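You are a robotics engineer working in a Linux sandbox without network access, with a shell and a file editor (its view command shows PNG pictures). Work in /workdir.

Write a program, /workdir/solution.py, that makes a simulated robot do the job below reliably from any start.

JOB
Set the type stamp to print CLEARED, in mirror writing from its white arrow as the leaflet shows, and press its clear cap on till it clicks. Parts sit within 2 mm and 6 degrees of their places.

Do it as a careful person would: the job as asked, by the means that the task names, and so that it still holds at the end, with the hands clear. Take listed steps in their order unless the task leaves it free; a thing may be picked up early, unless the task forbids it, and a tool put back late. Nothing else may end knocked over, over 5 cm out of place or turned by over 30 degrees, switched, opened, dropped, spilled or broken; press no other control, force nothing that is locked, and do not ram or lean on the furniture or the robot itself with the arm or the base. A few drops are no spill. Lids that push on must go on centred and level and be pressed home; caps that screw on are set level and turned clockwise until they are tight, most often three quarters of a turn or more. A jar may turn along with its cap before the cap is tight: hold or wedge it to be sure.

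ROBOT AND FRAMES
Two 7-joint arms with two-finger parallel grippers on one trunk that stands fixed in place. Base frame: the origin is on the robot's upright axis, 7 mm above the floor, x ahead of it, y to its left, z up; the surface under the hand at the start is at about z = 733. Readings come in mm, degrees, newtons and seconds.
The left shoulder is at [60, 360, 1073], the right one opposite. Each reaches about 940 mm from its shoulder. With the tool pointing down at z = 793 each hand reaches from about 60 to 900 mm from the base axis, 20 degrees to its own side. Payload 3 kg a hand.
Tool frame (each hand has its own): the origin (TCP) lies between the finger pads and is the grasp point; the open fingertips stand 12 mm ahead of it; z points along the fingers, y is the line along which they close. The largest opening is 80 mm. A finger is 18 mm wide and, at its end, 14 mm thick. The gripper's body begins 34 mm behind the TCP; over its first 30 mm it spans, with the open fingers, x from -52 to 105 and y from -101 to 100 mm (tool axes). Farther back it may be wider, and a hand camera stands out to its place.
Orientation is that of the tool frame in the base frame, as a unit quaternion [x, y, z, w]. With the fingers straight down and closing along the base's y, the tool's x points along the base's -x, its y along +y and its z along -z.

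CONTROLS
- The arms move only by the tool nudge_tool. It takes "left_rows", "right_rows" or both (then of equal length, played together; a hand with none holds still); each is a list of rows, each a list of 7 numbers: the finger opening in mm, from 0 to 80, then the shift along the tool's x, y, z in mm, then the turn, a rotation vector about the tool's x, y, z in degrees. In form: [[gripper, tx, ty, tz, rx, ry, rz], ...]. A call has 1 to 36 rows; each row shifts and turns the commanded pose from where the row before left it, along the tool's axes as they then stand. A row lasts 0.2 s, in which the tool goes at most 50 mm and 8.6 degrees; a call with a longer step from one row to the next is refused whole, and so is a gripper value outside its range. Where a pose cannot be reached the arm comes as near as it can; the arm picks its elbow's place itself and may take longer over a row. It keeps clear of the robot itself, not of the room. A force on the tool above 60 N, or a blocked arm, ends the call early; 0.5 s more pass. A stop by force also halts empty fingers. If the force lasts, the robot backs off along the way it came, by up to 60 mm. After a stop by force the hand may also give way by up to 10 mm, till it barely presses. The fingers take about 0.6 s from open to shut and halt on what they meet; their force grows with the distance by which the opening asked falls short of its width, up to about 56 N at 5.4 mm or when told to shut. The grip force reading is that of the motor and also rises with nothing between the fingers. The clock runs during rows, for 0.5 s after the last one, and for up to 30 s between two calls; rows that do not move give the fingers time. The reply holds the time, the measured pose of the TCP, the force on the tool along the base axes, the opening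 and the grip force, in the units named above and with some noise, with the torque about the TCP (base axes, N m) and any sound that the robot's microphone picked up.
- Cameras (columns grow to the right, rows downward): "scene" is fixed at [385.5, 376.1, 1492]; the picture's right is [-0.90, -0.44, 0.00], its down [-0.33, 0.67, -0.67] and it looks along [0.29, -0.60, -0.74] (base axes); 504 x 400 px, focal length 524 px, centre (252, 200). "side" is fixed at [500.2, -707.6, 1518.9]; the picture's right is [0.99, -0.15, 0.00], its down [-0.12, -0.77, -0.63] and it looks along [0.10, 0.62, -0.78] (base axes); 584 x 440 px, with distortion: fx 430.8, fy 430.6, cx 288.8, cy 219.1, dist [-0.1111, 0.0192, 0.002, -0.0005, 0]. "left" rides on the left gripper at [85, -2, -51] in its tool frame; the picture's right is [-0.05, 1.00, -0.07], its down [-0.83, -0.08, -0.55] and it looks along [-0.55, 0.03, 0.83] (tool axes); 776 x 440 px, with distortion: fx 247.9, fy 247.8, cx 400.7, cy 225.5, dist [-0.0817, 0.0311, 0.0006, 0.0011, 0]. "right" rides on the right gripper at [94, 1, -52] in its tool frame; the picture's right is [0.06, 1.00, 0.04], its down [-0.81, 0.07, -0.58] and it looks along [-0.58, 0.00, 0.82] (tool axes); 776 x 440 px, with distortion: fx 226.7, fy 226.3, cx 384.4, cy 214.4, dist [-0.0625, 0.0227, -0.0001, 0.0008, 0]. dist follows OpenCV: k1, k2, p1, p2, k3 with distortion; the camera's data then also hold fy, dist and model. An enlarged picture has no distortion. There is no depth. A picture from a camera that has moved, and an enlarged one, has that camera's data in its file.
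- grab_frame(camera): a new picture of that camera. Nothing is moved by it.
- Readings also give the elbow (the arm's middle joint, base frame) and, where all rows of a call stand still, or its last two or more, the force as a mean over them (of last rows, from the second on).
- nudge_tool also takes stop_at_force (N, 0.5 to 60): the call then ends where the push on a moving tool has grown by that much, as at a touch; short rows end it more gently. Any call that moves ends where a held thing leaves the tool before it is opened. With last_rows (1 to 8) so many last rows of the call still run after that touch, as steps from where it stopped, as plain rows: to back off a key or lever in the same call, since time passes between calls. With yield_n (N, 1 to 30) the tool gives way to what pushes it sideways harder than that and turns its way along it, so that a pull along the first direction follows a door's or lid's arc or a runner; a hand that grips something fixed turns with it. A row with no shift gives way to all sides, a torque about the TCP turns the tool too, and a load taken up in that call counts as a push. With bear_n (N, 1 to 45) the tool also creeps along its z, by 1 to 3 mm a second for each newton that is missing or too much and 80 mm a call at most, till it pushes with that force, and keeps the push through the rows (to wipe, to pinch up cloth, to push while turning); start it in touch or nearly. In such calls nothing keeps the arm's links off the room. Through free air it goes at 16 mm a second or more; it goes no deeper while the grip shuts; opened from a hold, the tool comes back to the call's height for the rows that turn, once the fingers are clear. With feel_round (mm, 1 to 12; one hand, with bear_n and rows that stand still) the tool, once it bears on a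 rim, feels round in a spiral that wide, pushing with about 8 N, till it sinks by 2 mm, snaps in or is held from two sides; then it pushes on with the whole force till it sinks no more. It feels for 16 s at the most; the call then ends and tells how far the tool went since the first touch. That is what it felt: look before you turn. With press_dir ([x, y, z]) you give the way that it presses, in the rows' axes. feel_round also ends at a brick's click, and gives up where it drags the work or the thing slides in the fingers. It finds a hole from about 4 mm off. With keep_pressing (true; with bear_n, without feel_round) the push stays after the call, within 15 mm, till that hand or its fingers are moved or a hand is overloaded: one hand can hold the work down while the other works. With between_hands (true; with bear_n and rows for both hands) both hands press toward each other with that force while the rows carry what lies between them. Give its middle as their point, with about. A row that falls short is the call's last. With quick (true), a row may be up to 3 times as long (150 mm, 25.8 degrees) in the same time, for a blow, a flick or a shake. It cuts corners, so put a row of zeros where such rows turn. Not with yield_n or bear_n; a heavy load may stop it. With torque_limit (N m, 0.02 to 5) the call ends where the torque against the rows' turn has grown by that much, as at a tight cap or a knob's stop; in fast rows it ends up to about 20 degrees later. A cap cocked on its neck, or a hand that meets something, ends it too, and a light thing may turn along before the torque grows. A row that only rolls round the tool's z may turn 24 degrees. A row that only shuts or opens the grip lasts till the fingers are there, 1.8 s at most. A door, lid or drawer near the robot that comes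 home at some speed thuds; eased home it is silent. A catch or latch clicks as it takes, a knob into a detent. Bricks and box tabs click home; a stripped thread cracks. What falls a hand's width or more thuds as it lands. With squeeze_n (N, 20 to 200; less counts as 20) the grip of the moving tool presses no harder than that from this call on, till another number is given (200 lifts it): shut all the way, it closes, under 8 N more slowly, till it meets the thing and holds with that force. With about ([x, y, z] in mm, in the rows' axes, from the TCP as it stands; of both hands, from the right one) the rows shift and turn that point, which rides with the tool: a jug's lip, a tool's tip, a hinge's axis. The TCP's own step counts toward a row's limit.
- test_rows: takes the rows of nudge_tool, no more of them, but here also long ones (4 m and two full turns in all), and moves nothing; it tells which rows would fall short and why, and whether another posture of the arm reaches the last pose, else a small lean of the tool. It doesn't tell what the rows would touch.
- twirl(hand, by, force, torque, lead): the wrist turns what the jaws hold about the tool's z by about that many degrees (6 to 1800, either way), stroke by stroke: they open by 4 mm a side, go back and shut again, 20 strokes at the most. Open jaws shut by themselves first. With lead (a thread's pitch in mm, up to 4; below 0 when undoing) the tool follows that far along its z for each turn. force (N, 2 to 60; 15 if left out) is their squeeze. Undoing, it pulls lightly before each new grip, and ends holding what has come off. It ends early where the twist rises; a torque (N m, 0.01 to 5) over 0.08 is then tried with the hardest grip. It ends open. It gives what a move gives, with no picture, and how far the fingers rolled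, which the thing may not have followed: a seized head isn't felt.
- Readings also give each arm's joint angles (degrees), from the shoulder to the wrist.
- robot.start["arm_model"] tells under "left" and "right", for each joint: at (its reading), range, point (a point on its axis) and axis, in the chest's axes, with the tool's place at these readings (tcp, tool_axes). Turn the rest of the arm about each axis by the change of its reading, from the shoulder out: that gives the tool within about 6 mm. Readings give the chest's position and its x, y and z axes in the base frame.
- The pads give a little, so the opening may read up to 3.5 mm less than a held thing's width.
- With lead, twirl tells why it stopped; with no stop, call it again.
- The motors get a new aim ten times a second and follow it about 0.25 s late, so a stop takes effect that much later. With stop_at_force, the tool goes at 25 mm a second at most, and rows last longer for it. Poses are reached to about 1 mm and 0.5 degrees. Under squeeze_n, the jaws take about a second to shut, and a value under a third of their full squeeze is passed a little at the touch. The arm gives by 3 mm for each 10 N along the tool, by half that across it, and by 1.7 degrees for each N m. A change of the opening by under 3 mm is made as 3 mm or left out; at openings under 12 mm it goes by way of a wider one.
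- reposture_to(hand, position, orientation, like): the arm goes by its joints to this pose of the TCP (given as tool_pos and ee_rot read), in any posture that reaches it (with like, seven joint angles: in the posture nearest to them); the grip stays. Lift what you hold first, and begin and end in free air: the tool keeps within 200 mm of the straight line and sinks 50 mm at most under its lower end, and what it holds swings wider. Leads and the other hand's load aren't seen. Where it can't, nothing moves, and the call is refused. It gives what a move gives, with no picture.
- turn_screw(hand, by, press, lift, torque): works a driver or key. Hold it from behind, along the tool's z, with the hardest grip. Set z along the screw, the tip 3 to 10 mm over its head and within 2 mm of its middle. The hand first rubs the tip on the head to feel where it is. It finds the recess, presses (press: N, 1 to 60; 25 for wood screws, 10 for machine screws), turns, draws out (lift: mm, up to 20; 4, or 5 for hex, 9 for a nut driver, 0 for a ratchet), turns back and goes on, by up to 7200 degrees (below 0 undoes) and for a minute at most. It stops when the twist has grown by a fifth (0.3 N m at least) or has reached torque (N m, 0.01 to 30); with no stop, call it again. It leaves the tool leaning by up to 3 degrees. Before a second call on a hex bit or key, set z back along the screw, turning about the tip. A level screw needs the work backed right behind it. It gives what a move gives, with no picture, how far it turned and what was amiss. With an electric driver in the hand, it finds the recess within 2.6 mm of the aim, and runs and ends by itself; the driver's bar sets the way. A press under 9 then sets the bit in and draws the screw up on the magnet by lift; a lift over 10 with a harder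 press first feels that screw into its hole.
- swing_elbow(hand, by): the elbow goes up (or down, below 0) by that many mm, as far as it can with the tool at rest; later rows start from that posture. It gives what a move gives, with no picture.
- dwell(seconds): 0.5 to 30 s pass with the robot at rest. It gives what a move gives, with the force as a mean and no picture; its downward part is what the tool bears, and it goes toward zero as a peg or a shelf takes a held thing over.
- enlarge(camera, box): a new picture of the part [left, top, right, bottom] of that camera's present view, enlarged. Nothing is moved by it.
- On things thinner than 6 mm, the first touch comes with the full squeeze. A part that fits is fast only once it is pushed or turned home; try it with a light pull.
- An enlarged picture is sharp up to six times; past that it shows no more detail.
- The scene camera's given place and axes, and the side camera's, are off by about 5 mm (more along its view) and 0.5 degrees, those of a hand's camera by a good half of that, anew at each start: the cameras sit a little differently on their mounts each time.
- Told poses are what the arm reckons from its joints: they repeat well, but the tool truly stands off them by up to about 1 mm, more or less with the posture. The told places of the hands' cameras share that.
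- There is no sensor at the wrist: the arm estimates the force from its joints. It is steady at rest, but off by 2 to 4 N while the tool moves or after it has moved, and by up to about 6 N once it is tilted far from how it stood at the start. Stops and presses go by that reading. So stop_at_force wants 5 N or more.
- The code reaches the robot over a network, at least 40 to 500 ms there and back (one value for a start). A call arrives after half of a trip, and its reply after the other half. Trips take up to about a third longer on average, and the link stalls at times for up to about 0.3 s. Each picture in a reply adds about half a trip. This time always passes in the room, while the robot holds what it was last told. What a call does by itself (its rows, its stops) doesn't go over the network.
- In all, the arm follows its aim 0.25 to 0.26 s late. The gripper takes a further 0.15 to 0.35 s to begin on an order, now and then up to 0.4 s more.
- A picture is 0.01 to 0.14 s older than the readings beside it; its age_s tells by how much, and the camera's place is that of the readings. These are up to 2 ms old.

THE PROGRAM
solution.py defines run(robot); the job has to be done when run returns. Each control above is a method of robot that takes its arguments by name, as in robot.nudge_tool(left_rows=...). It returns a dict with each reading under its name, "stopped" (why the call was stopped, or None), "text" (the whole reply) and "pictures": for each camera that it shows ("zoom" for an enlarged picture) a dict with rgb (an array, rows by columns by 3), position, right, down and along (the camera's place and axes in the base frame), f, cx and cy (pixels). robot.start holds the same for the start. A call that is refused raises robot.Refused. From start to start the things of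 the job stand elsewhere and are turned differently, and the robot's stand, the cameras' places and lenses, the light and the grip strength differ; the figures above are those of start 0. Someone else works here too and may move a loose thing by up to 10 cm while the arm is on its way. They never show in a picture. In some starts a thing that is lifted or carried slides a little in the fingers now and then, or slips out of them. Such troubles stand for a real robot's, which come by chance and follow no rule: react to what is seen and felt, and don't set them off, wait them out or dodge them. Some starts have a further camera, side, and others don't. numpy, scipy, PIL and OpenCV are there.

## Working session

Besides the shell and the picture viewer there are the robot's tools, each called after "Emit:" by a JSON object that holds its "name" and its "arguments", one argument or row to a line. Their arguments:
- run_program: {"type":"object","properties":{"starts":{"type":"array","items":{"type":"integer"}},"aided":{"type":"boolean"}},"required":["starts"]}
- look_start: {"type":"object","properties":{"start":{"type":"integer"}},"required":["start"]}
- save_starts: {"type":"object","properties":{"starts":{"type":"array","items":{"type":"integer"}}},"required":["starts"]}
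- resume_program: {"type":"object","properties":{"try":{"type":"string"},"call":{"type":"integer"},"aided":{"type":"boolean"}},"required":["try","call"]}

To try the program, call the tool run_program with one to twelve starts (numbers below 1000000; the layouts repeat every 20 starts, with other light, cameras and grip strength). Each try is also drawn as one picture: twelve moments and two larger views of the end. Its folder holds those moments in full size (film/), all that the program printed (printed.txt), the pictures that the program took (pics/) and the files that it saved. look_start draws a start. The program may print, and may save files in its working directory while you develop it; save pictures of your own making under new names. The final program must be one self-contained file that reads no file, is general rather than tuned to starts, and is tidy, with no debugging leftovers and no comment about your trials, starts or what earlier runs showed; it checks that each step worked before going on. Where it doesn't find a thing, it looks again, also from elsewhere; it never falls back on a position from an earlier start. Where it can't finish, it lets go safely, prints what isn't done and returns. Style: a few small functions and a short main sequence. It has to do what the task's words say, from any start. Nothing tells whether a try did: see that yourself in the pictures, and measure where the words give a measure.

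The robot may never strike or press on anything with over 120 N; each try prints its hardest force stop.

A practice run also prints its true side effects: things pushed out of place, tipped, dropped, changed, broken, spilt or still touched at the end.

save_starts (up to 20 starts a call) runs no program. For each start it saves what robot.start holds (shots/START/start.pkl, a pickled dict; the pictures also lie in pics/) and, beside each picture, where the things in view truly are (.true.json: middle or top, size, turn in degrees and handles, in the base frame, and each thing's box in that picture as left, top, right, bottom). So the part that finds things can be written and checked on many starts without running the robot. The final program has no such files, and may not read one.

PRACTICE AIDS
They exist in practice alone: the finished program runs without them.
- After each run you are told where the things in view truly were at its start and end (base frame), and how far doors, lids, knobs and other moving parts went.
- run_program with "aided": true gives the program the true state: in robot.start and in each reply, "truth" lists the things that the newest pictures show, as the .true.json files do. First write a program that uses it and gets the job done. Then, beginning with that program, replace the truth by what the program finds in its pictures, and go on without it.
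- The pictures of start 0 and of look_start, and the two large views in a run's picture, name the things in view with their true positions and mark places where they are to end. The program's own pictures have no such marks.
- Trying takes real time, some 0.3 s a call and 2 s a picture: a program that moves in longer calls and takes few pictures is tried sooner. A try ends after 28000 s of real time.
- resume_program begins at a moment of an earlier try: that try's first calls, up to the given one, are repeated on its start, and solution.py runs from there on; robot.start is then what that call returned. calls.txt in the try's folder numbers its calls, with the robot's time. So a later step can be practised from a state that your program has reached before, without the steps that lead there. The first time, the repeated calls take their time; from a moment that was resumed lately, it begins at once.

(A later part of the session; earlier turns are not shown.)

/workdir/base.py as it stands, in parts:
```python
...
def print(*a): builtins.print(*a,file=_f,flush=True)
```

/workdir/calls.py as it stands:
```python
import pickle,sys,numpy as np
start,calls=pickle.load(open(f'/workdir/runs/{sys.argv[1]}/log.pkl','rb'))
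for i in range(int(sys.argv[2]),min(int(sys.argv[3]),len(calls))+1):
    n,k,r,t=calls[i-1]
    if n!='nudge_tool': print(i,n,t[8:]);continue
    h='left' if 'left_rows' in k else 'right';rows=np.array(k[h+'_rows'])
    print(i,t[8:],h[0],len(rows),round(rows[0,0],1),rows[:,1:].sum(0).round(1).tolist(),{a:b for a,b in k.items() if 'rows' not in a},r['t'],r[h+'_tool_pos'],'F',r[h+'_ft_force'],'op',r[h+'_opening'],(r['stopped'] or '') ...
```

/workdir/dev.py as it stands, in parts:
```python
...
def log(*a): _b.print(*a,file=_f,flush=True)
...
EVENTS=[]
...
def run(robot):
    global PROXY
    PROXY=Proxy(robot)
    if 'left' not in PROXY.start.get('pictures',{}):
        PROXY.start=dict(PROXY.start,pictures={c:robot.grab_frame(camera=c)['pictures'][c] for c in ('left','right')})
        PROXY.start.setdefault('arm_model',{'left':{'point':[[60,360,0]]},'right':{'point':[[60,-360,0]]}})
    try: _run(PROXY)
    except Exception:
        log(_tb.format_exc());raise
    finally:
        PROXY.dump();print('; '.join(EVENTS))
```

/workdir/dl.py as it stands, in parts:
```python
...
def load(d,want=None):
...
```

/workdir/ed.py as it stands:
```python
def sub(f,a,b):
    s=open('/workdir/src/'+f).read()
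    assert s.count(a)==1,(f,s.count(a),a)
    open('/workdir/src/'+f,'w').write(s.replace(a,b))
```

Emit:
{"name": "run_program", "arguments": {
  "starts": [25,26,27,28,30,31,32,33,34,35,38,39],
  "aided": true
}}

```text
start 25: the program crashed; ended at 239 s after 144 calls; force stops 0; side effects: stamp type6 is still touched; picture: runs/015_start25/film.png
truly, at the start (base frame, mm): stamp holder middle [681.0, -110.0, 748.0], turned 165.0 degrees; letter c block middle [638.0, 122.0, 749.0], turned 146.0 degrees; letter l block middle [757.0, 127.0, 749.0], turned -131.0 degrees; letter e block middle [677.0, 136.0, 749.0], turned 80.0 degrees; letter a block middle [698.0, 47.0, 749.0], turned -161.0 degrees; letter r block middle [633.0, 90.0, 749.0], turned 74.0 degrees; letter e block middle [739.0, 32.0, 749.0], turned -16.0 degrees; letter d block middle [691.0, 88.0, 749.0], turned 28.0 degrees; stamp cap middle [700.0, -319.0, 751.0], turned -130.0 degrees; cap tray middle [685.0, -323.0, 738.0], turned -127.0 degrees; letter p block middle [714.0, 148.0, 749.0], turned -102.0 degrees; type tray middle [703.0, 104.0, 738.0], turned -105.0 degrees; letter b block middle [747.0, 92.0, 749.0], turned -108.0 degrees
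truly, at the end (base frame, mm): stamp holder middle [683.0, -113.0, 748.0], turned 166.0 degrees; letter c block middle [633.0, -100.0, 765.0], turned 166.0 degrees; letter l block middle [650.0, -104.0, 765.0], turned 166.0 degrees; letter e block middle [677.0, 136.0, 749.0], turned 80.0 degrees; letter a block middle [698.0, 47.0, 749.0], turned -161.0 degrees; letter r block middle [633.0, 90.0, 749.0], turned 74.0 degrees; letter e block middle [666.0, -109.0, 766.0], turned 164.0 degrees; letter d block middle [690.0, 88.0, 749.0], turned 28.0 degrees; stamp cap middle [700.0, -319.0, 751.0], turned -130.0 degrees; letter b block middle [747.0, 92.0, 749.0], turned -108.0 degrees; cap tray middle [685.0, -323.0, 738.0], turned -127.0 degrees; type tray middle [702.0, 104.0, 738.0], turned -105.0 degrees; type stamp leaflet middle [931.0, -133.0, 866.0], turned -91.0 degrees; letter p block middle [714.0, 148.0, 749.0], turned -102.0 degrees
relay C; fC; fL
Traceback (most recent call last):
  File "solution.py", line 1152, in run
    try: _run(PROXY)
         ~~~~^^^^^^^
  File "solution.py", line 1109, in run
    achieve(bench, f"setting {letter}", set_letter, letter)
    ~~~~~~~^^^^^^^^^^^^^^^^^^^^^^^^^^^^^^^^^^^^^^^^^^^^^^^^
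  File "solution.py", line 1095, in achieve
    return step(bench, *arguments)
  File "solution.py", line 1062, in set_letter
    block, seat = bring(bench, letter)
                  ~~~~~^^^^^^^^^^^^^^^
  File "solution.py", line 1056, in bring
    lower_into(bench, seat)
    ~~~~~~~~~~^^^^^^^^^^^^^
  File "solution.py", line 998, in lower_into
    log('  felt', place(inv(bench.holder @ seat) @ arm.tool @ bench.grip), arm.reading['stopped'][30:90]); EVENTS.append('f' + bench.load.name)  #DEV
                                                                           ~~~~~~~~~~~~~~~~~~~~~~^^^^^^^
TypeError: 'NoneType' object is not subscriptable

start 26: the program ran to its end; ended at 418 s after 258 calls; force stops 0; side effects: none; picture: runs/015_start26/film.png
truly, at the start (base frame, mm): stamp holder middle [628.0, -147.0, 749.0], turned -15.0 degrees; letter c block middle [568.0, 61.0, 751.0], turned -11.0 degrees; letter l block middle [641.0, 160.0, 751.0], turned -48.0 degrees; letter e block middle [630.0, 67.0, 751.0], turned 83.0 degrees; letter a block middle [535.0, 162.0, 751.0], turned 24.0 degrees; letter r block middle [532.0, 121.0, 751.0], turned 49.0 degrees; letter e block middle [527.0, 61.0, 751.0], turned 83.0 degrees; letter d block middle [606.0, 100.0, 751.0], turned -179.0 degrees; stamp cap middle [608.0, -332.0, 753.0], turned 91.0 degrees; letter p block middle [608.0, 167.0, 751.0], turned -96.0 degrees; letter b block middle [650.0, 109.0, 751.0], turned -102.0 degrees; type tray middle [599.0, 117.0, 740.0], turned -99.0 degrees; cap tray middle [593.0, -339.0, 739.0], turned -93.0 degrees; type stamp leaflet middle [828.0, -184.0, 866.0], turned -99.0 degrees
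truly, at the end (base frame, mm): stamp holder middle [623.0, -146.0, 749.0], turned -15.0 degrees; letter c block middle [676.0, -160.0, 767.0], turned -15.0 degrees; letter l block middle [658.0, -155.0, 767.0], turned -15.0 degrees; letter e block middle [588.0, -137.0, 767.0], turned -15.0 degrees; letter a block middle [624.0, -146.0, 767.0], turned -15.0 degrees; letter r block middle [606.0, -142.0, 767.0], turned -15.0 degrees; letter e block middle [641.0, -151.0, 767.0], turned -15.0 degrees; letter d block middle [572.0, -133.0, 767.0], turned -15.0 degrees; stamp cap middle [623.0, -146.0, 770.0], turned -15.0 degrees; cap tray middle [593.0, -339.0, 739.0], turned -93.0 degrees; letter p block middle [608.0, 167.0, 751.0], turned -96.0 degrees
fL

start 27: the program crashed; ended at 128 s after 79 calls; force stops 0; side effects: stamp type2 is still touched; picture: runs/015_start27/film.png
truly, at the start (base frame, mm): stamp holder middle [683.0, -17.0, 754.0], turned 43.0 degrees; letter c block middle [586.0, 197.0, 755.0], turned -41.0 degrees; letter l block middle [566.0, 232.0, 755.0], turned 91.0 degrees; letter e block middle [633.0, 200.0, 755.0], turned 112.0 degrees; letter a block middle [644.0, 143.0, 755.0], turned -53.0 degrees; letter r block middle [700.0, 159.0, 755.0], turned 6.0 degrees; letter e block middle [579.0, 141.0, 755.0], turned 124.0 degrees; letter d block middle [666.0, 231.0, 755.0], turned -124.0 degrees; stamp cap middle [747.0, -191.0, 757.0], turned 115.0 degrees; letter p block middle [625.0, 230.0, 755.0], turned -74.0 degrees; letter b block middle [683.0, 193.0, 755.0], turned -80.0 degrees; type tray middle [636.0, 182.0, 745.0], turned -77.0 degrees; cap tray middle [739.0, -194.0, 745.0], turned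 -61.0 degrees
truly, at the end (base frame, mm): stamp holder middle [684.0, -20.0, 754.0], turned 43.0 degrees; letter c block middle [721.0, 15.0, 771.0], turned 43.0 degrees; letter l block middle [708.0, 3.0, 771.0], turned 42.0 degrees; letter e block middle [633.0, 200.0, 755.0], turned 112.0 degrees; letter a block middle [644.0, 143.0, 755.0], turned -53.0 degrees; letter r block middle [700.0, 159.0, 755.0], turned 6.0 degrees; letter e block middle [579.0, 141.0, 755.0], turned 124.0 degrees; letter d block middle [666.0, 231.0, 755.0], turned -124.0 degrees; stamp cap middle [747.0, -191.0, 757.0], turned 115.0 degrees; letter b block middle [683.0, 193.0, 755.0], turned -80.0 degrees; type tray middle [636.0, 182.0, 745.0], turned -77.0 degrees; cap tray middle [739.0, -194.0, 745.0], turned -61.0 degrees; type stamp leaflet middle [914.0, 85.0, 872.0], turned -69.0 degrees; letter p block middle [625.0, 230.0, 755.0], turned -74.0 degrees

Traceback (most recent call last):
  File "solution.py", line 1152, in run
    try: _run(PROXY)
         ~~~~^^^^^^^
  File "solution.py", line 1109, in run
    achieve(bench, f"setting {letter}", set_letter, letter)
    ~~~~~~~^^^^^^^^^^^^^^^^^^^^^^^^^^^^^^^^^^^^^^^^^^^^^^^^
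  File "solution.py", line 1095, in achieve
    return step(bench, *arguments)
  File "solution.py", line 1062, in set_letter
    block, seat = bring(bench, letter)
                  ~~~~~^^^^^^^^^^^^^^^
  File "solution.py", line 1056, in bring
    lower_into(bench, seat)
    ~~~~~~~~~~^^^^^^^^^^^^^
  File "solution.py", line 998, in lower_into
    log('  felt', place(inv(bench.holder @ seat) @ arm.tool @ bench.grip), arm.reading['stopped'][30:90]); EVENTS.append('f' + bench.load.name)  #DEV
                                                                           ~~~~~~~~~~~~~~~~~~~~~~^^^^^^^
TypeError: 'NoneType' object is not subscriptable

start 28: the program ran to its end; ended at 458 s after 307 calls; force stops 0; side effects: none; picture: runs/015_start28/film.png
truly, at the start (base frame, mm): stamp holder middle [636.0, -1.0, 752.0], turned -179.0 degrees; letter c block middle [589.0, 214.0, 754.0], turned 19.0 degrees; letter l block middle [615.0, 172.0, 754.0], turned -129.0 degrees; letter e block middle [610.0, 263.0, 754.0], turned -13.0 degrees; letter a block middle [657.0, 150.0, 754.0], turned -44.0 degrees; letter r block middle [634.0, 212.0, 754.0], turned -97.0 degrees; letter e block middle [686.0, 178.0, 754.0], turned 166.0 degrees; letter d block middle [708.0, 254.0, 754.0], turned -99.0 degrees; stamp cap middle [663.0, -137.0, 756.0], turned -88.0 degrees; cap tray middle [679.0, -140.0, 743.0], turned -80.0 degrees; letter p block middle [650.0, 256.0, 754.0], turned -77.0 degrees; type tray middle [657.0, 212.0, 744.0], turned -80.0 degrees; letter b block middle [701.0, 220.0, 754.0], turned -83.0 degrees; type stamp leaflet middle [892.0, 114.0, 870.0], turned -85.0 degrees
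truly, at the end (base frame, mm): stamp holder middle [642.0, -7.0, 752.0], turned -178.0 degrees; letter c block middle [590.0, -9.0, 770.0], turned -178.0 degrees; letter l block middle [608.0, -8.0, 770.0], turned -178.0 degrees; letter e block middle [625.0, -7.0, 770.0], turned -178.0 degrees; letter a block middle [642.0, -7.0, 770.0], turned -178.0 degrees; letter r block middle [660.0, -6.0, 770.0], turned -178.0 degrees; letter e block middle [677.0, -5.0, 770.0], turned -178.0 degrees; letter d block middle [694.0, -5.0, 770.0], turned -177.0 degrees; stamp cap middle [642.0, -7.0, 774.0], turned 3.0 degrees; letter p block middle [650.0, 256.0, 754.0], turned -77.0 degrees
fC; setting L: the fingers did not get it @74; relay L; fE; fA; fR; fE; relay D

start 30: the program crashed; ended at 118 s after 63 calls; force stops 0; side effects: stamp type1 is still touched; picture: runs/015_start30/film.png
truly, at the start (base frame, mm): stamp holder middle [676.0, -13.0, 754.0], turned -48.0 degrees; letter c block middle [696.0, 102.0, 756.0], turned 66.0 degrees; letter l block middle [624.0, 239.0, 756.0], turned 19.0 degrees; letter e block middle [722.0, 203.0, 756.0], turned 17.0 degrees; letter a block middle [657.0, 125.0, 756.0], turned 74.0 degrees; letter r block middle [607.0, 115.0, 756.0], turned -162.0 degrees; letter e block middle [629.0, 184.0, 756.0], turned 141.0 degrees; letter d block middle [677.0, 160.0, 756.0], turned 124.0 degrees; stamp cap middle [760.0, -162.0, 757.0], turned -38.0 degrees; cap tray middle [768.0, -172.0, 746.0], turned -62.0 degrees; letter p block middle [674.0, 221.0, 756.0], turned -91.0 degrees; type tray middle [670.0, 171.0, 746.0], turned -94.0 degrees; type stamp leaflet middle [934.0, -33.0, 873.0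], turned -74.0 degrees; letter b block middle [721.0, 167.0, 756.0], turned -97.0 degrees
truly, at the end (base frame, mm): stamp holder middle [683.0, -20.0, 754.0], turned -49.0 degrees; letter c block middle [707.0, -49.0, 779.0], turned -48.0 degrees; letter l block middle [624.0, 239.0, 756.0], turned 19.0 degrees; letter e block middle [722.0, 203.0, 756.0], turned 17.0 degrees; letter a block middle [657.0, 125.0, 756.0], turned 74.0 degrees; letter r block middle [607.0, 115.0, 756.0], turned -162.0 degrees; letter e block middle [629.0, 184.0, 756.0], turned 141.0 degrees; letter d block middle [677.0, 160.0, 756.0], turned 124.0 degrees; stamp cap middle [760.0, -162.0, 757.0], turned -38.0 degrees; cap tray middle [768.0, -172.0, 746.0], turned -62.0 degrees; letter b block middle [721.0, 167.0, 756.0], turned -97.0 degrees; type stamp leaflet middle [934.0, -33.0, 873.0], turned -74.0 degrees; type tray middle [670.0, 171.0, 746.0], turned -94.0 degrees; letter p block middle [674.0, 221.0, 756.0], turned -91.0 degrees
setting C: it is no longer where it was seen @37
Traceback (most recent call last):
  File "solution.py", line 1152, in run
    try: _run(PROXY)
         ~~~~^^^^^^^
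  File "solution.py", line 1109, in run
    achieve(bench, f"setting {letter}", set_letter, letter)
    ~~~~~~~^^^^^^^^^^^^^^^^^^^^^^^^^^^^^^^^^^^^^^^^^^^^^^^^
  File "solution.py", line 1095, in achieve
    return step(bench, *arguments)
  File "solution.py", line 1062, in set_letter
    block, seat = bring(bench, letter)
                  ~~~~~^^^^^^^^^^^^^^^
  File "solution.py", line 1056, in bring
    lower_into(bench, seat)
    ~~~~~~~~~~^^^^^^^^^^^^^
  File "solution.py", line 998, in lower_into
    log('  felt', place(inv(bench.holder @ seat) @ arm.tool @ bench.grip), arm.reading['stopped'][30:90]); EVENTS.append('f' + bench.load.name)  #DEV
                                                                           ~~~~~~~~~~~~~~~~~~~~~~^^^^^^^
TypeError: 'NoneType' object is not subscriptable

start 31: the program crashed; ended at 354 s after 204 calls; force stops 0; side effects: stamp type6 is still touched; picture: runs/015_start31/film.png
truly, at the start (base frame, mm): stamp holder middle [615.0, 21.0, 749.0], turned 165.0 degrees; letter c block middle [668.0, 161.0, 750.0], turned -65.0 degrees; letter l block middle [669.0, 245.0, 750.0], turned -141.0 degrees; letter e block middle [642.0, 147.0, 750.0], turned 30.0 degrees; letter a block middle [636.0, 186.0, 750.0], turned 177.0 degrees; letter r block middle [596.0, 209.0, 750.0], turned -31.0 degrees; letter e block middle [585.0, 128.0, 750.0], turned 164.0 degrees; letter d block middle [564.0, 228.0, 750.0], turned 158.0 degrees; stamp cap middle [564.0, -206.0, 752.0], turned 55.0 degrees; letter p block middle [630.0, 245.0, 750.0], turned -85.0 degrees; cap tray middle [579.0, -217.0, 739.0], turned -124.0 degrees; type tray middle [632.0, 197.0, 739.0], turned -88.0 degrees; letter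 b block middle [680.0, 199.0, 750.0], turned -91.0 degrees; type stamp leaflet middle [876.0, -11.0, 867.0], turned -93.0 degrees
truly, at the end (base frame, mm): stamp holder middle [611.0, 22.0, 749.0], turned 165.0 degrees; letter c block middle [560.0, 36.0, 767.0], turned 165.0 degrees; letter l block middle [577.0, 31.0, 767.0], turned 165.0 degrees; letter e block middle [594.0, 27.0, 767.0], turned 165.0 degrees; letter a block middle [611.0, 22.0, 767.0], turned 165.0 degrees; letter r block middle [628.0, 18.0, 767.0], turned 165.0 degrees; letter e block middle [644.0, 14.0, 767.0], turned 165.0 degrees; letter d block middle [564.0, 228.0, 750.0], turned 158.0 degrees; stamp cap middle [564.0, -206.0, 752.0], turned 55.0 degrees; type tray middle [632.0, 197.0, 739.0], turned -88.0 degrees; letter b block middle [680.0, 199.0, 750.0], turned -91.0 degrees; type stamp leaflet middle [876.0, -11.0, 867.0], turned -93.0 degrees; letter p block middle [630.0, 245.0, 750.0], turned -85.0 degrees; cap tray middle [579.0, -217.0, 739.0], turned -124.0 degrees
relay C; fC; fL; fE; fA; fR
Traceback (most recent call last):
  File "solution.py", line 1152, in run
    try: _run(PROXY)
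         ~~~~^^^^^^^
  File "solution.py", line 1109, in run
    achieve(bench, f"setting {letter}", set_letter, letter)
    ~~~~~~~^^^^^^^^^^^^^^^^^^^^^^^^^^^^^^^^^^^^^^^^^^^^^^^^
  File "solution.py", line 1095, in achieve
    return step(bench, *arguments)
  File "solution.py", line 1062, in set_letter
    block, seat = bring(bench, letter)
                  ~~~~~^^^^^^^^^^^^^^^
  File "solution.py", line 1056, in bring
    lower_into(bench, seat)
    ~~~~~~~~~~^^^^^^^^^^^^^
  File "solution.py", line 998, in lower_into
    log('  felt', place(inv(bench.holder @ seat) @ arm.tool @ bench.grip), arm.reading['stopped'][30:90]); EVENTS.append('f' + bench.load.name)  #DEV
                                                                           ~~~~~~~~~~~~~~~~~~~~~~^^^^^^^
TypeError: 'NoneType' object is not subscriptable

start 32: the program crashed; ended at 130 s after 67 calls; force stops 0; side effects: stamp type1 is still touched; picture: runs/015_start32/film.png
truly, at the start (base frame, mm): stamp holder middle [660.0, 70.0, 761.0], turned -57.0 degrees; letter c block middle [568.0, 245.0, 763.0], turned 60.0 degrees; letter l block middle [659.0, 243.0, 763.0], turned -10.0 degrees; letter e block middle [649.0, 302.0, 763.0], turned -13.0 degrees; letter a block middle [628.0, 244.0, 763.0], turned 69.0 degrees; letter r block middle [705.0, 323.0, 763.0], turned 152.0 degrees; letter e block middle [590.0, 299.0, 763.0], turned -146.0 degrees; letter d block middle [594.0, 350.0, 763.0], turned 41.0 degrees; stamp cap middle [742.0, -140.0, 765.0], turned -60.0 degrees; cap tray middle [730.0, -150.0, 753.0], turned -74.0 degrees; letter p block middle [648.0, 343.0, 763.0], turned -102.0 degrees; type tray middle [637.0, 299.0, 753.0], turned -105.0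 degrees; letter b block middle [681.0, 287.0, 763.0], turned -108.0 degrees
truly, at the end (base frame, mm): stamp holder middle [664.0, 62.0, 761.0], turned -58.0 degrees; letter c block middle [684.0, 31.0, 786.0], turned -57.0 degrees; letter l block middle [659.0, 243.0, 763.0], turned -10.0 degrees; letter e block middle [649.0, 302.0, 763.0], turned -13.0 degrees; letter a block middle [628.0, 244.0, 763.0], turned 69.0 degrees; letter r block middle [705.0, 323.0, 763.0], turned 152.0 degrees; letter e block middle [590.0, 299.0, 763.0], turned -146.0 degrees; letter d block middle [594.0, 350.0, 763.0], turned 41.0 degrees; stamp cap middle [742.0, -140.0, 765.0], turned -60.0 degrees; cap tray middle [730.0, -150.0, 753.0], turned -74.0 degrees; type stamp leaflet middle [906.0, 155.0, 880.0], turned -87.0 degrees; letter b block middle [681.0, 287.0, 763.0], turned -108.0 degrees; type tray middle [637.0, 299.0, 753.0], turned -105.0 degrees; letter p block middle [648.0, 343.0, 763.0], turned -102.0 degrees

Traceback (most recent call last):
  File "solution.py", line 1152, in run
    try: _run(PROXY)
         ~~~~^^^^^^^
  File "solution.py", line 1109, in run
    achieve(bench, f"setting {letter}", set_letter, letter)
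    ~~~~~~~^^^^^^^^^^^^^^^^^^^^^^^^^^^^^^^^^^^^^^^^^^^^^^^^
  File "solution.py", line 1095, in achieve
    return step(bench, *arguments)
  File "solution.py", line 1062, in set_letter
    block, seat = bring(bench, letter)
                  ~~~~~^^^^^^^^^^^^^^^
  File "solution.py", line 1056, in bring
    lower_into(bench, seat)
    ~~~~~~~~~~^^^^^^^^^^^^^
  File "solution.py", line 998, in lower_into
    log('  felt', place(inv(bench.holder @ seat) @ arm.tool @ bench.grip), arm.reading['stopped'][30:90]); EVENTS.append('f' + bench.load.name)  #DEV
                                                                           ~~~~~~~~~~~~~~~~~~~~~~^^^^^^^
TypeError: 'NoneType' object is not subscriptable

start 33: the program crashed; ended at 479 s after 259 calls; force stops 0; side effects: stamp type7 is still touched; picture: runs/015_start33/film.png
truly, at the start (base frame, mm): stamp holder middle [566.0, 54.0, 754.0], turned 146.0 degrees; letter c block middle [599.0, 248.0, 755.0], turned 145.0 degrees; letter l block middle [648.0, 193.0, 755.0], turned 13.0 degrees; letter e block middle [548.0, 306.0, 755.0], turned -78.0 degrees; letter a block middle [551.0, 249.0, 755.0], turned -16.0 degrees; letter r block middle [603.0, 180.0, 755.0], turned 25.0 degrees; letter e block middle [537.0, 194.0, 755.0], turned -79.0 degrees; letter d block middle [669.0, 254.0, 755.0], turned 116.0 degrees; stamp cap middle [555.0, -146.0, 758.0], turned 105.0 degrees; letter p block middle [610.0, 280.0, 755.0], turned -97.0 degrees; cap tray middle [566.0, -129.0, 744.0], turned -88.0 degrees; type stamp leaflet middle [807.0, -6.0, 871.0], turned -93.0 degrees; type tray middle [603.0, 234.0, 744.0], turned -100.0 degrees; letter b block middle [648.0, 226.0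, 755.0], turned -103.0 degrees
truly, at the end (base frame, mm): stamp holder middle [573.0, 55.0, 754.0], turned 145.0 degrees; letter c block middle [529.0, 85.0, 772.0], turned 146.0 degrees; letter l block middle [544.0, 75.0, 772.0], turned 145.0 degrees; letter e block middle [558.0, 65.0, 772.0], turned 145.0 degrees; letter a block middle [573.0, 55.0, 772.0], turned 145.0 degrees; letter r block middle [588.0, 45.0, 772.0], turned 145.0 degrees; letter e block middle [602.0, 35.0, 772.0], turned 145.0 degrees; letter d block middle [617.0, 24.0, 772.0], turned 146.0 degrees; stamp cap middle [555.0, -146.0, 758.0], turned 105.0 degrees; cap tray middle [566.0, -129.0, 744.0], turned -88.0 degrees; type stamp leaflet middle [807.0, -6.0, 871.0], turned -93.0 degrees; letter b block middle [648.0, 226.0, 755.0], turned -103.0 degrees; type tray middle [603.0, 234.0, 744.0], turned -100.0 degrees; letter p block middle [610.0, 279.0, 755.0], turned -97.0 degrees
relay C; fC; relay L; fE; fA; fR; fE; relay D
Traceback (most recent call last):
  File "solution.py", line 1152, in run
    try: _run(PROXY)
         ~~~~^^^^^^^
  File "solution.py", line 1109, in run
    achieve(bench, f"setting {letter}", set_letter, letter)
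    ~~~~~~~^^^^^^^^^^^^^^^^^^^^^^^^^^^^^^^^^^^^^^^^^^^^^^^^
  File "solution.py", line 1095, in achieve
    return step(bench, *arguments)
  File "solution.py", line 1062, in set_letter
    block, seat = bring(bench, letter)
                  ~~~~~^^^^^^^^^^^^^^^
  File "solution.py", line 1056, in bring
    lower_into(bench, seat)
    ~~~~~~~~~~^^^^^^^^^^^^^
  File "solution.py", line 998, in lower_into
    log('  felt', place(inv(bench.holder @ seat) @ arm.tool @ bench.grip), arm.reading['stopped'][30:90]); EVENTS.append('f' + bench.load.name)  #DEV
                                                                           ~~~~~~~~~~~~~~~~~~~~~~^^^^^^^
TypeError: 'NoneType' object is not subscriptable

start 34: the program crashed; ended at 389 s after 222 calls; force stops 0; side effects: stamp type3 is still touched; picture: runs/015_start34/film.png
truly, at the start (base frame, mm): stamp holder middle [615.0, -99.0, 749.0], turned 156.0 degrees; letter c block middle [666.0, 168.0, 751.0], turned 151.0 degrees; letter l block middle [571.0, 171.0, 751.0], turned 2.0 degrees; letter e block middle [601.0, 101.0, 751.0], turned 107.0 degrees; letter a block middle [654.0, 51.0, 751.0], turned 67.0 degrees; letter r block middle [625.0, 66.0, 751.0], turned 130.0 degrees; letter e block middle [577.0, 57.0, 751.0], turned 44.0 degrees; letter d block middle [588.0, 129.0, 751.0], turned -100.0 degrees; stamp cap middle [654.0, -331.0, 753.0], turned -106.0 degrees; letter p block middle [627.0, 161.0, 751.0], turned -92.0 degrees; type tray middle [623.0, 116.0, 741.0], turned -95.0 degrees; letter b block middle [667.0, 112.0, 751.0], turned -98.0 degrees; cap tray middle [674.0, -329.0, 741.0], turned -103.0 degrees; type stamp leaflet middle [863.0, -36.0,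 868.0], turned -91.0 degrees
truly, at the end (base frame, mm): stamp holder middle [618.0, -101.0, 749.0], turned 156.0 degrees; letter c block middle [571.0, -80.0, 767.0], turned 156.0 degrees; letter l block middle [587.0, -87.0, 767.0], turned 156.0 degrees; letter e block middle [649.0, -116.0, 767.0], turned 155.0 degrees; letter a block middle [618.0, -101.0, 767.0], turned 156.0 degrees; letter r block middle [634.0, -108.0, 767.0], turned 156.0 degrees; letter e block middle [602.0, -94.0, 767.0], turned 156.0 degrees; letter d block middle [588.0, 129.0, 751.0], turned -100.0 degrees; stamp cap middle [654.0, -331.0, 753.0], turned -106.0 degrees; cap tray middle [674.0, -329.0, 741.0], turned -103.0 degrees; type stamp leaflet middle [863.0, -36.0, 868.0], turned -91.0 degrees; letter b block middle [667.0, 112.0, 751.0], turned -98.0 degrees; type tray middle [623.0, 116.0, 741.0], turned -95.0 degrees; letter p block middle [627.0, 161.0, 751.0], turned -92.0 degrees
fE; relay A
Traceback (most recent call last):
  File "solution.py", line 1152, in run
    try: _run(PROXY)
         ~~~~^^^^^^^
  File "solution.py", line 1109, in run
    achieve(bench, f"setting {letter}", set_letter, letter)
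    ~~~~~~~^^^^^^^^^^^^^^^^^^^^^^^^^^^^^^^^^^^^^^^^^^^^^^^^
  File "solution.py", line 1095, in achieve
    return step(bench, *arguments)
  File "solution.py", line 1062, in set_letter
    block, seat = bring(bench, letter)
                  ~~~~~^^^^^^^^^^^^^^^
  File "solution.py", line 1056, in bring
    lower_into(bench, seat)
    ~~~~~~~~~~^^^^^^^^^^^^^
  File "solution.py", line 998, in lower_into
    log('  felt', place(inv(bench.holder @ seat) @ arm.tool @ bench.grip), arm.reading['stopped'][30:90]); EVENTS.append('f' + bench.load.name)  #DEV
                                                                           ~~~~~~~~~~~~~~~~~~~~~~^^^^^^^
TypeError: 'NoneType' object is not subscriptable

start 35: the program crashed; ended at 406 s after 288 calls; force stops 0; side effects: stamp cap is still touched; picture: runs/015_start35/film.png
truly, at the start (base frame, mm): stamp holder middle [604.0, -51.0, 747.0], turned -103.0 degrees; letter c block middle [634.0, 139.0, 749.0], turned 48.0 degrees; letter l block middle [586.0, 126.0, 749.0], turned -94.0 degrees; letter e block middle [550.0, 164.0, 749.0], turned 80.0 degrees; letter a block middle [670.0, 197.0, 749.0], turned -105.0 degrees; letter r block middle [677.0, 120.0, 749.0], turned 8.0 degrees; letter e block middle [574.0, 85.0, 749.0], turned -116.0 degrees; letter d block middle [641.0, 94.0, 749.0], turned -36.0 degrees; stamp cap middle [615.0, -280.0, 751.0], turned -56.0 degrees; letter p block middle [610.0, 187.0, 749.0], turned -71.0 degrees; type tray middle [623.0, 142.0, 738.0], turned -74.0 degrees; letter b block middle [668.0, 154.0, 749.0], turned -77.0 degrees; cap tray middle [615.0, -280.0, 738.0], turned -76.0 degrees; type stamp leaflet middle [851.0, -102.0,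 865.0], turned -88.0 degrees
truly, at the end (base frame, mm): stamp holder middle [606.0, -50.0, 747.0], turned -103.0 degrees; letter c block middle [594.0, -103.0, 766.0], turned -103.0 degrees; letter l block middle [598.0, -85.0, 766.0], turned -103.0 degrees; letter e block middle [614.0, -15.0, 766.0], turned -103.0 degrees; letter a block middle [606.0, -50.0, 766.0], turned -103.0 degrees; letter r block middle [610.0, -33.0, 766.0], turned -103.0 degrees; letter e block middle [602.0, -68.0, 766.0], turned -103.0 degrees; letter d block middle [619.0, 2.0, 766.0], turned -103.0 degrees; stamp cap middle [606.0, -50.0, 769.0], turned -104.0 degrees; type tray middle [623.0, 142.0, 738.0], turned -74.0 degrees; letter b block middle [668.0, 154.0, 749.0], turned -77.0 degrees; cap tray middle [615.0, -280.0, 738.0], turned -76.0 degrees; letter p block middle [610.0, 187.0, 749.0], turned -71.0 degrees; type stamp leaflet middle [851.0, -102.0, 865.0], turned -88.0 degrees
putting the cap on: it is no longer where it was seen @249; putting the cap on: it is no longer where it was seen @260
Traceback (most recent call last):
  File "solution.py", line 1152, in run
    try: _run(PROXY)
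         ~~~~^^^^^^^
  File "solution.py", line 1111, in run
    achieve(bench, "putting the cap on", put_cap_on)
    ~~~~~~~^^^^^^^^^^^^^^^^^^^^^^^^^^^^^^^^^^^^^^^^^
  File "solution.py", line 1095, in achieve
    return step(bench, *arguments)
  File "solution.py", line 1071, in put_cap_on
    cap, seat = bring(bench, "cap")
                ~~~~~^^^^^^^^^^^^^^
  File "solution.py", line 1056, in bring
    lower_into(bench, seat)
    ~~~~~~~~~~^^^^^^^^^^^^^
  File "solution.py", line 998, in lower_into
    log('  felt', place(inv(bench.holder @ seat) @ arm.tool @ bench.grip), arm.reading['stopped'][30:90]); EVENTS.append('f' + bench.load.name)  #DEV
                                                                           ~~~~~~~~~~~~~~~~~~~~~~^^^^^^^
TypeError: 'NoneType' object is not subscriptable

start 38: the program crashed; ended at 156 s after 100 calls; force stops 0; side effects: stamp type3 is still touched; picture: runs/015_start38/film.png
truly, at the start (base frame, mm): stamp holder middle [646.0, 60.0, 755.0], turned -128.0 degrees; letter c block middle [662.0, 290.0, 756.0], turned -18.0 degrees; letter l block middle [604.0, 184.0, 756.0], turned 179.0 degrees; letter e block middle [541.0, 277.0, 756.0], turned 37.0 degrees; letter a block middle [659.0, 178.0, 756.0], turned -104.0 degrees; letter r block middle [563.0, 233.0, 756.0], turned -107.0 degrees; letter e block middle [569.0, 159.0, 756.0], turned 107.0 degrees; letter d block middle [631.0, 210.0, 756.0], turned 85.0 degrees; stamp cap middle [688.0, -183.0, 759.0], turned -79.0 degrees; letter p block middle [604.0, 272.0, 756.0], turned -74.0 degrees; cap tray middle [705.0, -165.0, 745.0], turned -83.0 degrees; type tray middle [615.0, 227.0, 745.0], turned -77.0 degrees; letter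 b block middle [660.0, 237.0, 756.0], turned -80.0 degrees; type stamp leaflet middle [870.0, 162.0, 872.0], turned -74.0 degrees
truly, at the end (base frame, mm): stamp holder middle [647.0, 58.0, 755.0], turned -129.0 degrees; letter c block middle [613.0, 16.0, 774.0], turned -129.0 degrees; letter l block middle [625.0, 30.0, 774.0], turned -128.0 degrees; letter e block middle [636.0, 44.0, 774.0], turned -129.0 degrees; letter a block middle [659.0, 178.0, 756.0], turned -104.0 degrees; letter r block middle [563.0, 233.0, 756.0], turned -107.0 degrees; letter e block middle [569.0, 159.0, 756.0], turned 107.0 degrees; letter d block middle [631.0, 210.0, 756.0], turned 85.0 degrees; stamp cap middle [688.0, -183.0, 759.0], turned -79.0 degrees; type tray middle [615.0, 227.0, 745.0], turned -77.0 degrees; letter b block middle [660.0, 237.0, 756.0], turned -80.0 degrees; cap tray middle [705.0, -165.0, 745.0], turned -83.0 degrees; letter p block middle [604.0, 272.0, 756.0], turned -74.0 degrees; type stamp leaflet middle [870.0, 162.0, 872.0], turned -74.0 degrees

Traceback (most recent call last):
  File "solution.py", line 1152, in run
    try: _run(PROXY)
         ~~~~^^^^^^^
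  File "solution.py", line 1109, in run
    achieve(bench, f"setting {letter}", set_letter, letter)
    ~~~~~~~^^^^^^^^^^^^^^^^^^^^^^^^^^^^^^^^^^^^^^^^^^^^^^^^
  File "solution.py", line 1095, in achieve
    return step(bench, *arguments)
  File "solution.py", line 1062, in set_letter
    block, seat = bring(bench, letter)
                  ~~~~~^^^^^^^^^^^^^^^
  File "solution.py", line 1056, in bring
    lower_into(bench, seat)
    ~~~~~~~~~~^^^^^^^^^^^^^
  File "solution.py", line 998, in lower_into
    log('  felt', place(inv(bench.holder @ seat) @ arm.tool @ bench.grip), arm.reading['stopped'][30:90]); EVENTS.append('f' + bench.load.name)  #DEV
                                                                           ~~~~~~~~~~~~~~~~~~~~~~^^^^^^^
TypeError: 'NoneType' object is not subscriptable

start 39: the program crashed; ended at 467 s after 257 calls; force stops 0; side effects: stamp cap is still touched; picture: runs/015_start39/film.png
truly, at the start (base frame, mm): stamp holder middle [677.0, -40.0, 745.0], turned -62.0 degrees; letter c block middle [629.0, 160.0, 746.0], turned -10.0 degrees; letter l block middle [630.0, 104.0, 746.0], turned 18.0 degrees; letter e block middle [607.0, 220.0, 746.0], turned -6.0 degrees; letter a block middle [683.0, 124.0, 746.0], turned 167.0 degrees; letter r block middle [745.0, 142.0, 746.0], turned 111.0 degrees; letter e block middle [688.0, 177.0, 746.0], turned -104.0 degrees; letter d block middle [732.0, 213.0, 746.0], turned -140.0 degrees; stamp cap middle [666.0, -290.0, 748.0], turned 93.0 degrees; letter p block middle [668.0, 208.0, 746.0], turned -77.0 degrees; letter b block middle [727.0, 167.0, 746.0], turned -83.0 degrees; type tray middle [677.0, 158.0, 735.0], turned -80.0 degrees; cap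 tray middle [682.0, -284.0, 735.0], turned -93.0 degrees
truly, at the end (base frame, mm): stamp holder middle [679.0, -43.0, 745.0], turned -60.0 degrees; letter c block middle [704.0, -87.0, 762.0], turned -60.0 degrees; letter l block middle [696.0, -73.0, 762.0], turned -60.0 degrees; letter e block middle [688.0, -58.0, 762.0], turned -60.0 degrees; letter a block middle [679.0, -43.0, 762.0], turned -60.0 degrees; letter r block middle [671.0, -28.0, 762.0], turned -60.0 degrees; letter e block middle [663.0, -13.0, 762.0], turned -60.0 degrees; letter d block middle [654.0, 1.0, 762.0], turned -60.0 degrees; stamp cap middle [679.0, -43.0, 766.0], turned -61.0 degrees; type tray middle [677.0, 158.0, 735.0], turned -80.0 degrees; letter b block middle [727.0, 167.0, 746.0], turned -83.0 degrees; cap tray middle [682.0, -284.0, 735.0], turned -93.0 degrees; type stamp leaflet middle [939.0, -31.0, 863.0], turned -85.0 degrees; letter p block middle [668.0, 208.0, 746.0], turned -77.0 degrees
fC; fL; relay R; fR
Traceback (most recent call last):
  File "solution.py", line 1152, in run
    try: _run(PROXY)
         ~~~~^^^^^^^
  File "solution.py", line 1111, in run
    achieve(bench, "putting the cap on", put_cap_on)
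    ~~~~~~~^^^^^^^^^^^^^^^^^^^^^^^^^^^^^^^^^^^^^^^^^
  File "solution.py", line 1095, in achieve
    return step(bench, *arguments)
  File "solution.py", line 1071, in put_cap_on
    cap, seat = bring(bench, "cap")
                ~~~~~^^^^^^^^^^^^^^
  File "solution.py", line 1056, in bring
    lower_into(bench, seat)
    ~~~~~~~~~~^^^^^^^^^^^^^
  File "solution.py", line 998, in lower_into
    log('  felt', place(inv(bench.holder @ seat) @ arm.tool @ bench.grip), arm.reading['stopped'][30:90]); EVENTS.append('f' + bench.load.name)  #DEV
                                                                           ~~~~~~~~~~~~~~~~~~~~~~^^^^^^^
TypeError: 'NoneType' object is not subscriptable
```

```bash
cd /workdir && python3 - <<'E'
from ed import sub
sub('h_moves.py',"arm.reading['stopped'][30:90]","str(arm.reading['stopped'])[30:60]")
s=open('dev.py').read()
s=s.replace("log(_tb.format_exc());raise","log(_tb.format_exc());EVENTS.append('CRASH '+_tb.format_exc().splitlines()[-1])")
open('dev.py','w').write(s)
E
cat > st.py <<'E'
import re,glob,sys,numpy as np
num=lambda s:[float(x) for x in re.findall(r'-?\d+\.?\d*',s)]
R=[]
for pat in sys.argv[1:]:
  for d in sorted(glob.glob(f'runs/{pat}*')):
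    out=[]
    for l in open(d+'/out.txt'):
        if l.startswith(' direct'): w=l.split();name,arm,g=w[1],w[2][0],w[3];first=True
        if 'lowered' in l and first:
            v=num(l.split('[')[1]);ok=v[2]<4;first=False
            out.append(f"{name}{arm}{'B' if g=='1' else ''}{'+' if ok else '-'}({v[0]:.1f},{v[1]:.1f})");R.append((name=='cap',g=='1',arm=='l',ok,*v[:2]))
    print(d[9:],' '.join(out))
R=np.array(R,float)
for nm,m in (('blockA',(R[:,0]==0)&(R[:,1]==0)),('blockB',(R[:,0]==0)&(R[:,1]==1)),('cap',R[:,0]==1)):
    r=R[m];print(nm,len(r),'ok %.2f'%r[:,3].mean(),'ok mean',r[r[:,3]==1,4:].mean(0).round(2),'fail mean',r[r[:,3]==0,4:].mean(0).round(2))
E
python3 st.py 011 015; python3 calls.py 015_start30 61 63 | cut -c30-250;  python3 calls.py 015_start32 65 67 | cut -c30-250; tail -9 runs/015_start30/out.txt | head -0; grep -B9 lowered runs/015_start30/out.txt | cut -c1-110; grep -B9 lowered runs/015_start32/out.txt | cut -c1-110
```

```text
start16 Cl+(0.3,-0.1) Ll+(-0.5,0.0) El-(-0.5,0.1) AlB+(0.0,0.1) Rl-(-0.4,0.7) El-(0.8,0.5) Dl-(-0.5,0.1) capr+(-0.7,-0.3)
start17 Cl+(0.3,-0.3) Ll+(0.4,-0.2) El+(0.3,-0.4) AlB+(0.3,-0.1) Rl+(-0.5,-0.2) El-(0.7,-0.6) DlB+(0.2,-0.4) capr+(0.5,-0.1)
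start2 Cr+(0.7,-0.6) Ll-(-0.3,-0.4) El-(0.5,-0.6) Al+(-0.1,-0.7) Rl+(0.5,-0.3) El+(0.4,-0.3) Dl-(0.5,-1.0) capr+(0.2,0.1)
start3 Cl+(-0.4,0.6) Ll-(-1.3,0.7) El-(-0.2,-0.3) Al-(-0.4,0.1) RlB+(-0.4,0.3) Er+(0.6,-0.9) Dl+(-0.5,0.4) capr+(0.3,-0.1)
start4 Cl-(-0.3,-0.8) Ll-(0.8,-0.5) El-(-0.3,-0.4) Al-(0.5,0.1) RlB+(-0.4,-0.3) El-(-0.3,-0.3) Dl-(-0.1,-0.8) Dl+(-0.1,0.1) caplB+(-0.0,-0.8)
start9 Cl-(-0.1,0.6) LlB-(-0.3,0.5) Er-(-0.1,0.0) Ar+(-0.2,0.2) Rr-(-0.2,-0.1) Er-(-0.5,-0.1) Dr+(-0.7,0.3) capr+(-0.7,0.0)
start25 Cr-(-0.5,-0.4) Ll-(-0.5,-0.1) El-(-0.6,-0.0)
start26 Cr+(0.1,0.4) Ll-(0.6,-0.7) Er+(0.2,0.8) Ar+(0.7,0.3) Rr+(1.2,0.3) Er+(0.3,-0.0) Dr+(0.4,-0.2) capr+(0.3,0.2)
start27 Cl+(0.0,-0.6) Ll-(0.5,-0.6)
start28 Cl-(-0.1,0.8) Ll+(0.1,0.1) El-(-0.6,0.3) Al-(-0.8,0.0) Rl-(-0.2,0.5) El-(-0.8,-0.8) Dl+(-0.3,0.4) capr+(0.3,0.0)
start30 Cl-(0.5,-0.3)
start31 Cl-(-0.1,0.1) Ll-(-0.2,-0.2) El-(0.6,0.0) Al-(0.4,-0.2) Rl-(-0.1,-1.0) El-(0.1,-0.2)
start32 Cl-(-0.5,0.1)
start33 Cl-(0.2,0.2) Ll+(0.2,0.3) El-(0.1,-0.5) Al-(-0.3,0.2) Rl-(0.2,-0.1) El-(0.7,-0.1) Dl-(-0.3,0.0)
start34 Cl+(-0.4,-0.4) Ll+(0.1,0.0) El-(-0.4,0.3) Ar+(0.2,-0.4) Rr+(-0.8,-0.2) Er-(-0.3,0.3)
start35 Cl+(0.2,0.6) Ll+(-0.0,-0.2) El+(0.3,0.0) Al+(0.3,0.5) Rl+(0.3,0.0) El+(-0.4,0.1) Dl+(-0.2,0.3) capr-(0.0,0.4)
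start38 Cl+(-0.2,-0.3) Ll+(0.5,0.5) El-(-0.1,0.6)
start39 Cr-(-0.0,0.7) Lr-(-0.3,0.9) El+(0.7,0.1) Al+(0.5,-0.1) Rr-(-0.0,0.2) El+(-0.0,-0.3) Dl+(0.3,0.5) capr-(3.1,1.0)
blockA 94 ok 0.46 ok mean [0.12 0.  ] fail mean [-0.1  -0.06]
blockB 6 ok 0.83 ok mean [-0.05 -0.07] fail mean [-0.31  0.53]
cap 10 ok 0.80 ok mean [ 0.03 -0.12] fail mean [1.55 0.7 ]
ower_into>line_up>play l 1 0.0 [-0.1, 0.2, 1.0, -0.1, 0.1, 0.3] {} 97.8 [705.9, -45.9, 797.4] F [0.7, -0.4, -0.6] op 16.0  []
ower_into>sink>go>play l 18 0.0 [-0.1, -0.0, 19.4, -0.0, -0.0, 0.0] {'stop_at_force': 7.0} 101.0 [706.1, -46.3, 789.4] F [0.0, 0.2, -0.9] op 16.0 row 12 (left hand): the force on the tool changed by as much as  []
ower_into>bear>play l 8 0.0 [-0.0, 0.0, -0.0, 0.0, -0.0, -0.0] {'bear_n': 8, 'press_dir': [0.0008131494456798187, 0.0018260899099541879, 0.999998002089814], 'feel_round': 2.5} 118.3 [706.2, -47.4, 789.4] F [0.1, -1.0, 5.8
ower_into>line_up>play l 1 0.0 [0.3, 0.1, 1.0, 0.1, 0.0, -0.1] {} 110.0 [684.1, 32.5, 799.9] F [-0.5, 0.5, 0.2] op 16.6  []
ower_into>sink>go>play l 14 0.0 [0.1, 0.1, 14.6, -0.0, 0.0, -0.0] {'stop_at_force': 7.0} 112.3 [684.6, 32.3, 797.1] F [-1.8, 1.4, -1.3] op 16.6 row 7 (left hand): the force on the tool changed by as much as w []
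ower_into>bear>play l 8 0.0 [-0.0, 0.0, 0.0, -0.0, 0.0, -0.0] {'bear_n': 8, 'press_dir': [0.007183531319115719, 0.0006605085916155445, 0.9999739799645726], 'feel_round': 2.5} 129.8 [683.5, 31.3, 796.9] F [-1.2, -2.7, 6.9]
   search C [696.24 102.07 743.33] BCDEPA
 direct C left -1 lean 0 call 43
   measure 0.78 0.95 [-0.13  0.03  0.07] [ 0.    0.   -1.28] true [-0.9  0.2  1. ] 0 t0
   measure 0.54 0.97 [0.35 0.02 0.  ] [ 0.    0.   -0.12] true [-1.2  0.1  1. ] 0 t0
   grip 1 0.98 [-0.96 -0.07 -0.  ] [ 0.   -0.03  0.01] true [-2.2  0.   1. ] 0 t0
   holder 1.00 [-0.34 -0.12  0.  ] -0.01
   grip 0 0.96 [ 0.   -0.26  0.55] [ 0.01 -0.03 -0.03] true [-1.7  0.5  1. ] 1 t0
   holder 1.00 [-0.09 -0.04  0.  ] -0.01
   lined [ -0.02  -0.16 -15.37]
  lowered 0 [ 0.49 -0.29  7.38] [-0.12 -0.17 -0.15] [0.0, 0.2, -0.9] call 62
   search C [636.2  449.65 749.46] DPBREEACL
 direct C left -1 lean 0 call 45
   measure 0.73 0.86 [-0.19  0.05  0.04] [0.  0.  0.9] true [-2.1  0.3  1.3] -1 t0
   measure 0.46 0.69 [0.12 0.05 0.  ] [0.   0.   3.08] true [-2.2  0.3  1.3] -4 t0
   grip 1 0.88 [-2.14 -0.19  0.01] [-0.02 -0.01  0.  ] true [-3.  -0.1  1.3] 0 t0
   holder 0.94 [ 0.18 -0.27  0.  ] 0.04
   grip 0 0.89 [ 0.   -0.31  0.6 ] [ 0.    0.01 -0.03] true [-3.5 -0.4  2.8] -1 t1
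   holder 0.87 [ 0.35 -0.11  0.  ] -0.08
   lined [  0.92  -0.24 -10.65]
  lowered 0 [-0.5   0.06  7.86] [-0.03 -0.29 -0.11] [-1.8, 1.4, -1.3] call 66
```

```bash
cd /workdir && grep -A30 "  cap " runs/015_start35/out.txt | cut -c1-110 | head -24; grep -A12 "direct cap" runs/015_start39/out.txt | cut -c1-110| head -10; grep -B4 -A3 SETB runs/015_start28/out.txt | cut -c1-110; python3 calls.py 015_start28 70 74 "letter l" | cut -c30-250; grep search runs/015_start32/out.txt; for s in $(seq 0 19); do python3 - $s <<'E'
import sys,glob,json
T={}
for f in glob.glob(f'shots/{sys.argv[1]}/pics/*.true.json'):
    for t in json.load(open(f))['things']: T[t['name']]=t
z=T['stamp holder']['foot_top_z'][0]
print(T['letter c block']['foot_top_z'][0]-z,T['stamp cap']['foot_top_z'][0]-z,end=' | ')
E
done
```

```text
   cap 0.84 0.76 [ 615.38 -280.87  766.05] [ -0.62   0.02 123.12]
   search cap [ 611.51 -239.6   735.5 ] cap
 direct cap right -1 lean 0 call 245
   measure 0.70 0.81 [ 0.48 -0.7  -0.7 ] [ 0.03 -0.73 -0.04] true [0.5 0.5 0.7] -179 t0
   measure 0.42 0.47 [ 0.04  0.   -0.51] [0.02 0.47 0.02] true [0.4 0.5 1.2] -179 t0
SETBACK putting the cap on: it is no longer where it was seen call 249
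   cap 0.79 0.84 [ 615.59 -280.88  766.49] [ -0.65   0.2  123.13]
   search cap [ 615.38 -280.87  735.5 ] cap
 direct cap right -1 lean 0 call 256
   measure 0.70 0.81 [ 0.52 -0.61 -1.32] [ 0.02 -1.   -0.05] true [0.6 0.6 0.8] -179 t0
   measure 0.38 0.52 [ 0.03 -0.01 -0.49] [-0.    0.44  0.01] true [0.5 0.6 1.3] -179 t0
SETBACK putting the cap on: it is no longer where it was seen call 260
   cap 0.79 0.90 [ 615.46 -280.87  766.19] [ -0.83   0.19 123.07]
   search cap [ 615.59 -280.88  735.5 ] cap
 direct cap right -1 lean 0 call 267
   measure 0.75 0.81 [ 0.49 -0.43 -0.76] [ 0.02 -0.98  0.02] true [0.5 0.3 0.6] -179 t0
   measure 0.56 0.66 [ 0.06  0.17 -0.79] [-0.09  0.55 -0.06] true [0.4 0.2 1.4] -179 t0
   grip 1 0.67 [-0.36 -0.75 -0.07] [ 0.03 -0.04  0.97] true [0.1 0.7 1.3] -178 t0
   holder 0.72 [-0.54  1.34  0.  ] -1.35
   grip 0 0.95 [ 0.88  0.96 -1.47] [ 0.03 -0.12 -0.12] true [0.5 0.4 0.3] -179 t0
   holder 0.70 [ 0.   -0.58  0.  ] -0.09
   lined [  0.22   0.35 -11.54]
  lowered 0 [0.03 0.4  8.84] [-0.11  0.33 -0.24] [2.1, -0.7, 0.6] call 287
Traceback (most recent call last):
SETBACK setting L: the fingers did not get it call 74
   search L [614.31 170.99 740.93] EDPRBLAE
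   clutter [0.86 0.84 0.86 0.97 0.13 0.81 0.8  0.82 0.79 0.82]
 relay L left lean 0 [ 477.19 -155.95  761.49] -127.99999999999997
ick>line_up>play l 1 22.8 [-0.6, 0.1, 1.0, -0.0, 0.1, 0.1] {} 105.7 [614.5, 171.4, 783.2] F [0.7, -0.5, 1.1] op 21.6  [([645.0, 176.0, 754.0], -129.0, 0)]
ick>line_up>play l 1 22.8 [0.4, 0.4, 1.0, 0.2, -0.0, -0.2] {} 106.6 [615.5, 171.3, 782.4] F [0.1, -0.9, 0.5] op 21.6  [([645.0, 176.0, 754.0], -129.0, 0)]
ick>sink>go>play l 9 22.8 [-0.1, 0.0, 15.9, -0.0, 0.0, -0.0] {'stop_at_force': 7.0} 109.0 [615.4, 171.2, 766.4] F [0.4, 0.3, 1.2] op 21.6  [([645.0, 176.0, 754.0], -129.0, 0)]
ick>set_jaws>play l 1 0.0 [0.0, -0.0, 0.0, -0.0, 0.0, -0.0] {'squeeze_n': 40.0} 110.2 [615.4, 171.2, 766.4] F [0.4, 0.4, 1.2] op 0.0  [([645.0, 176.0, 754.0], -129.0, 0)]
ick>set_jaws>play l 1 22.8 [0.0, -0.0, 0.0, -0.0, 0.0, -0.0] {} 111.5 [615.4, 171.2, 766.4] F [0.2, 0.4, 1.2] op 23.1  [([645.0, 176.0, 754.0], -129.0, 0)]
   search C [647.8  260.   749.46] BELPDERA
   search C [659.4   70.35 749.46] BREALP
   search C [636.2  449.65 749.46] DPBREEACL
4.0 4.0 | 4.0 4.0 | 4.0 4.0 | 4.0 4.0 | 4.0 4.0 | 4.0 4.0 | 4.0 4.0 | 4.0 4.0 | 4.0 4.0 | 4.0 4.0 | 4.0 4.0 | 4.0 4.0 | 4.0 4.0 | 5.0 5.0 | 4.0 4.0 | 4.0 4.0 | 4.0 4.0 | 5.0 4.0 | 4.0 4.0 | 4.0 4.0 | 
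```

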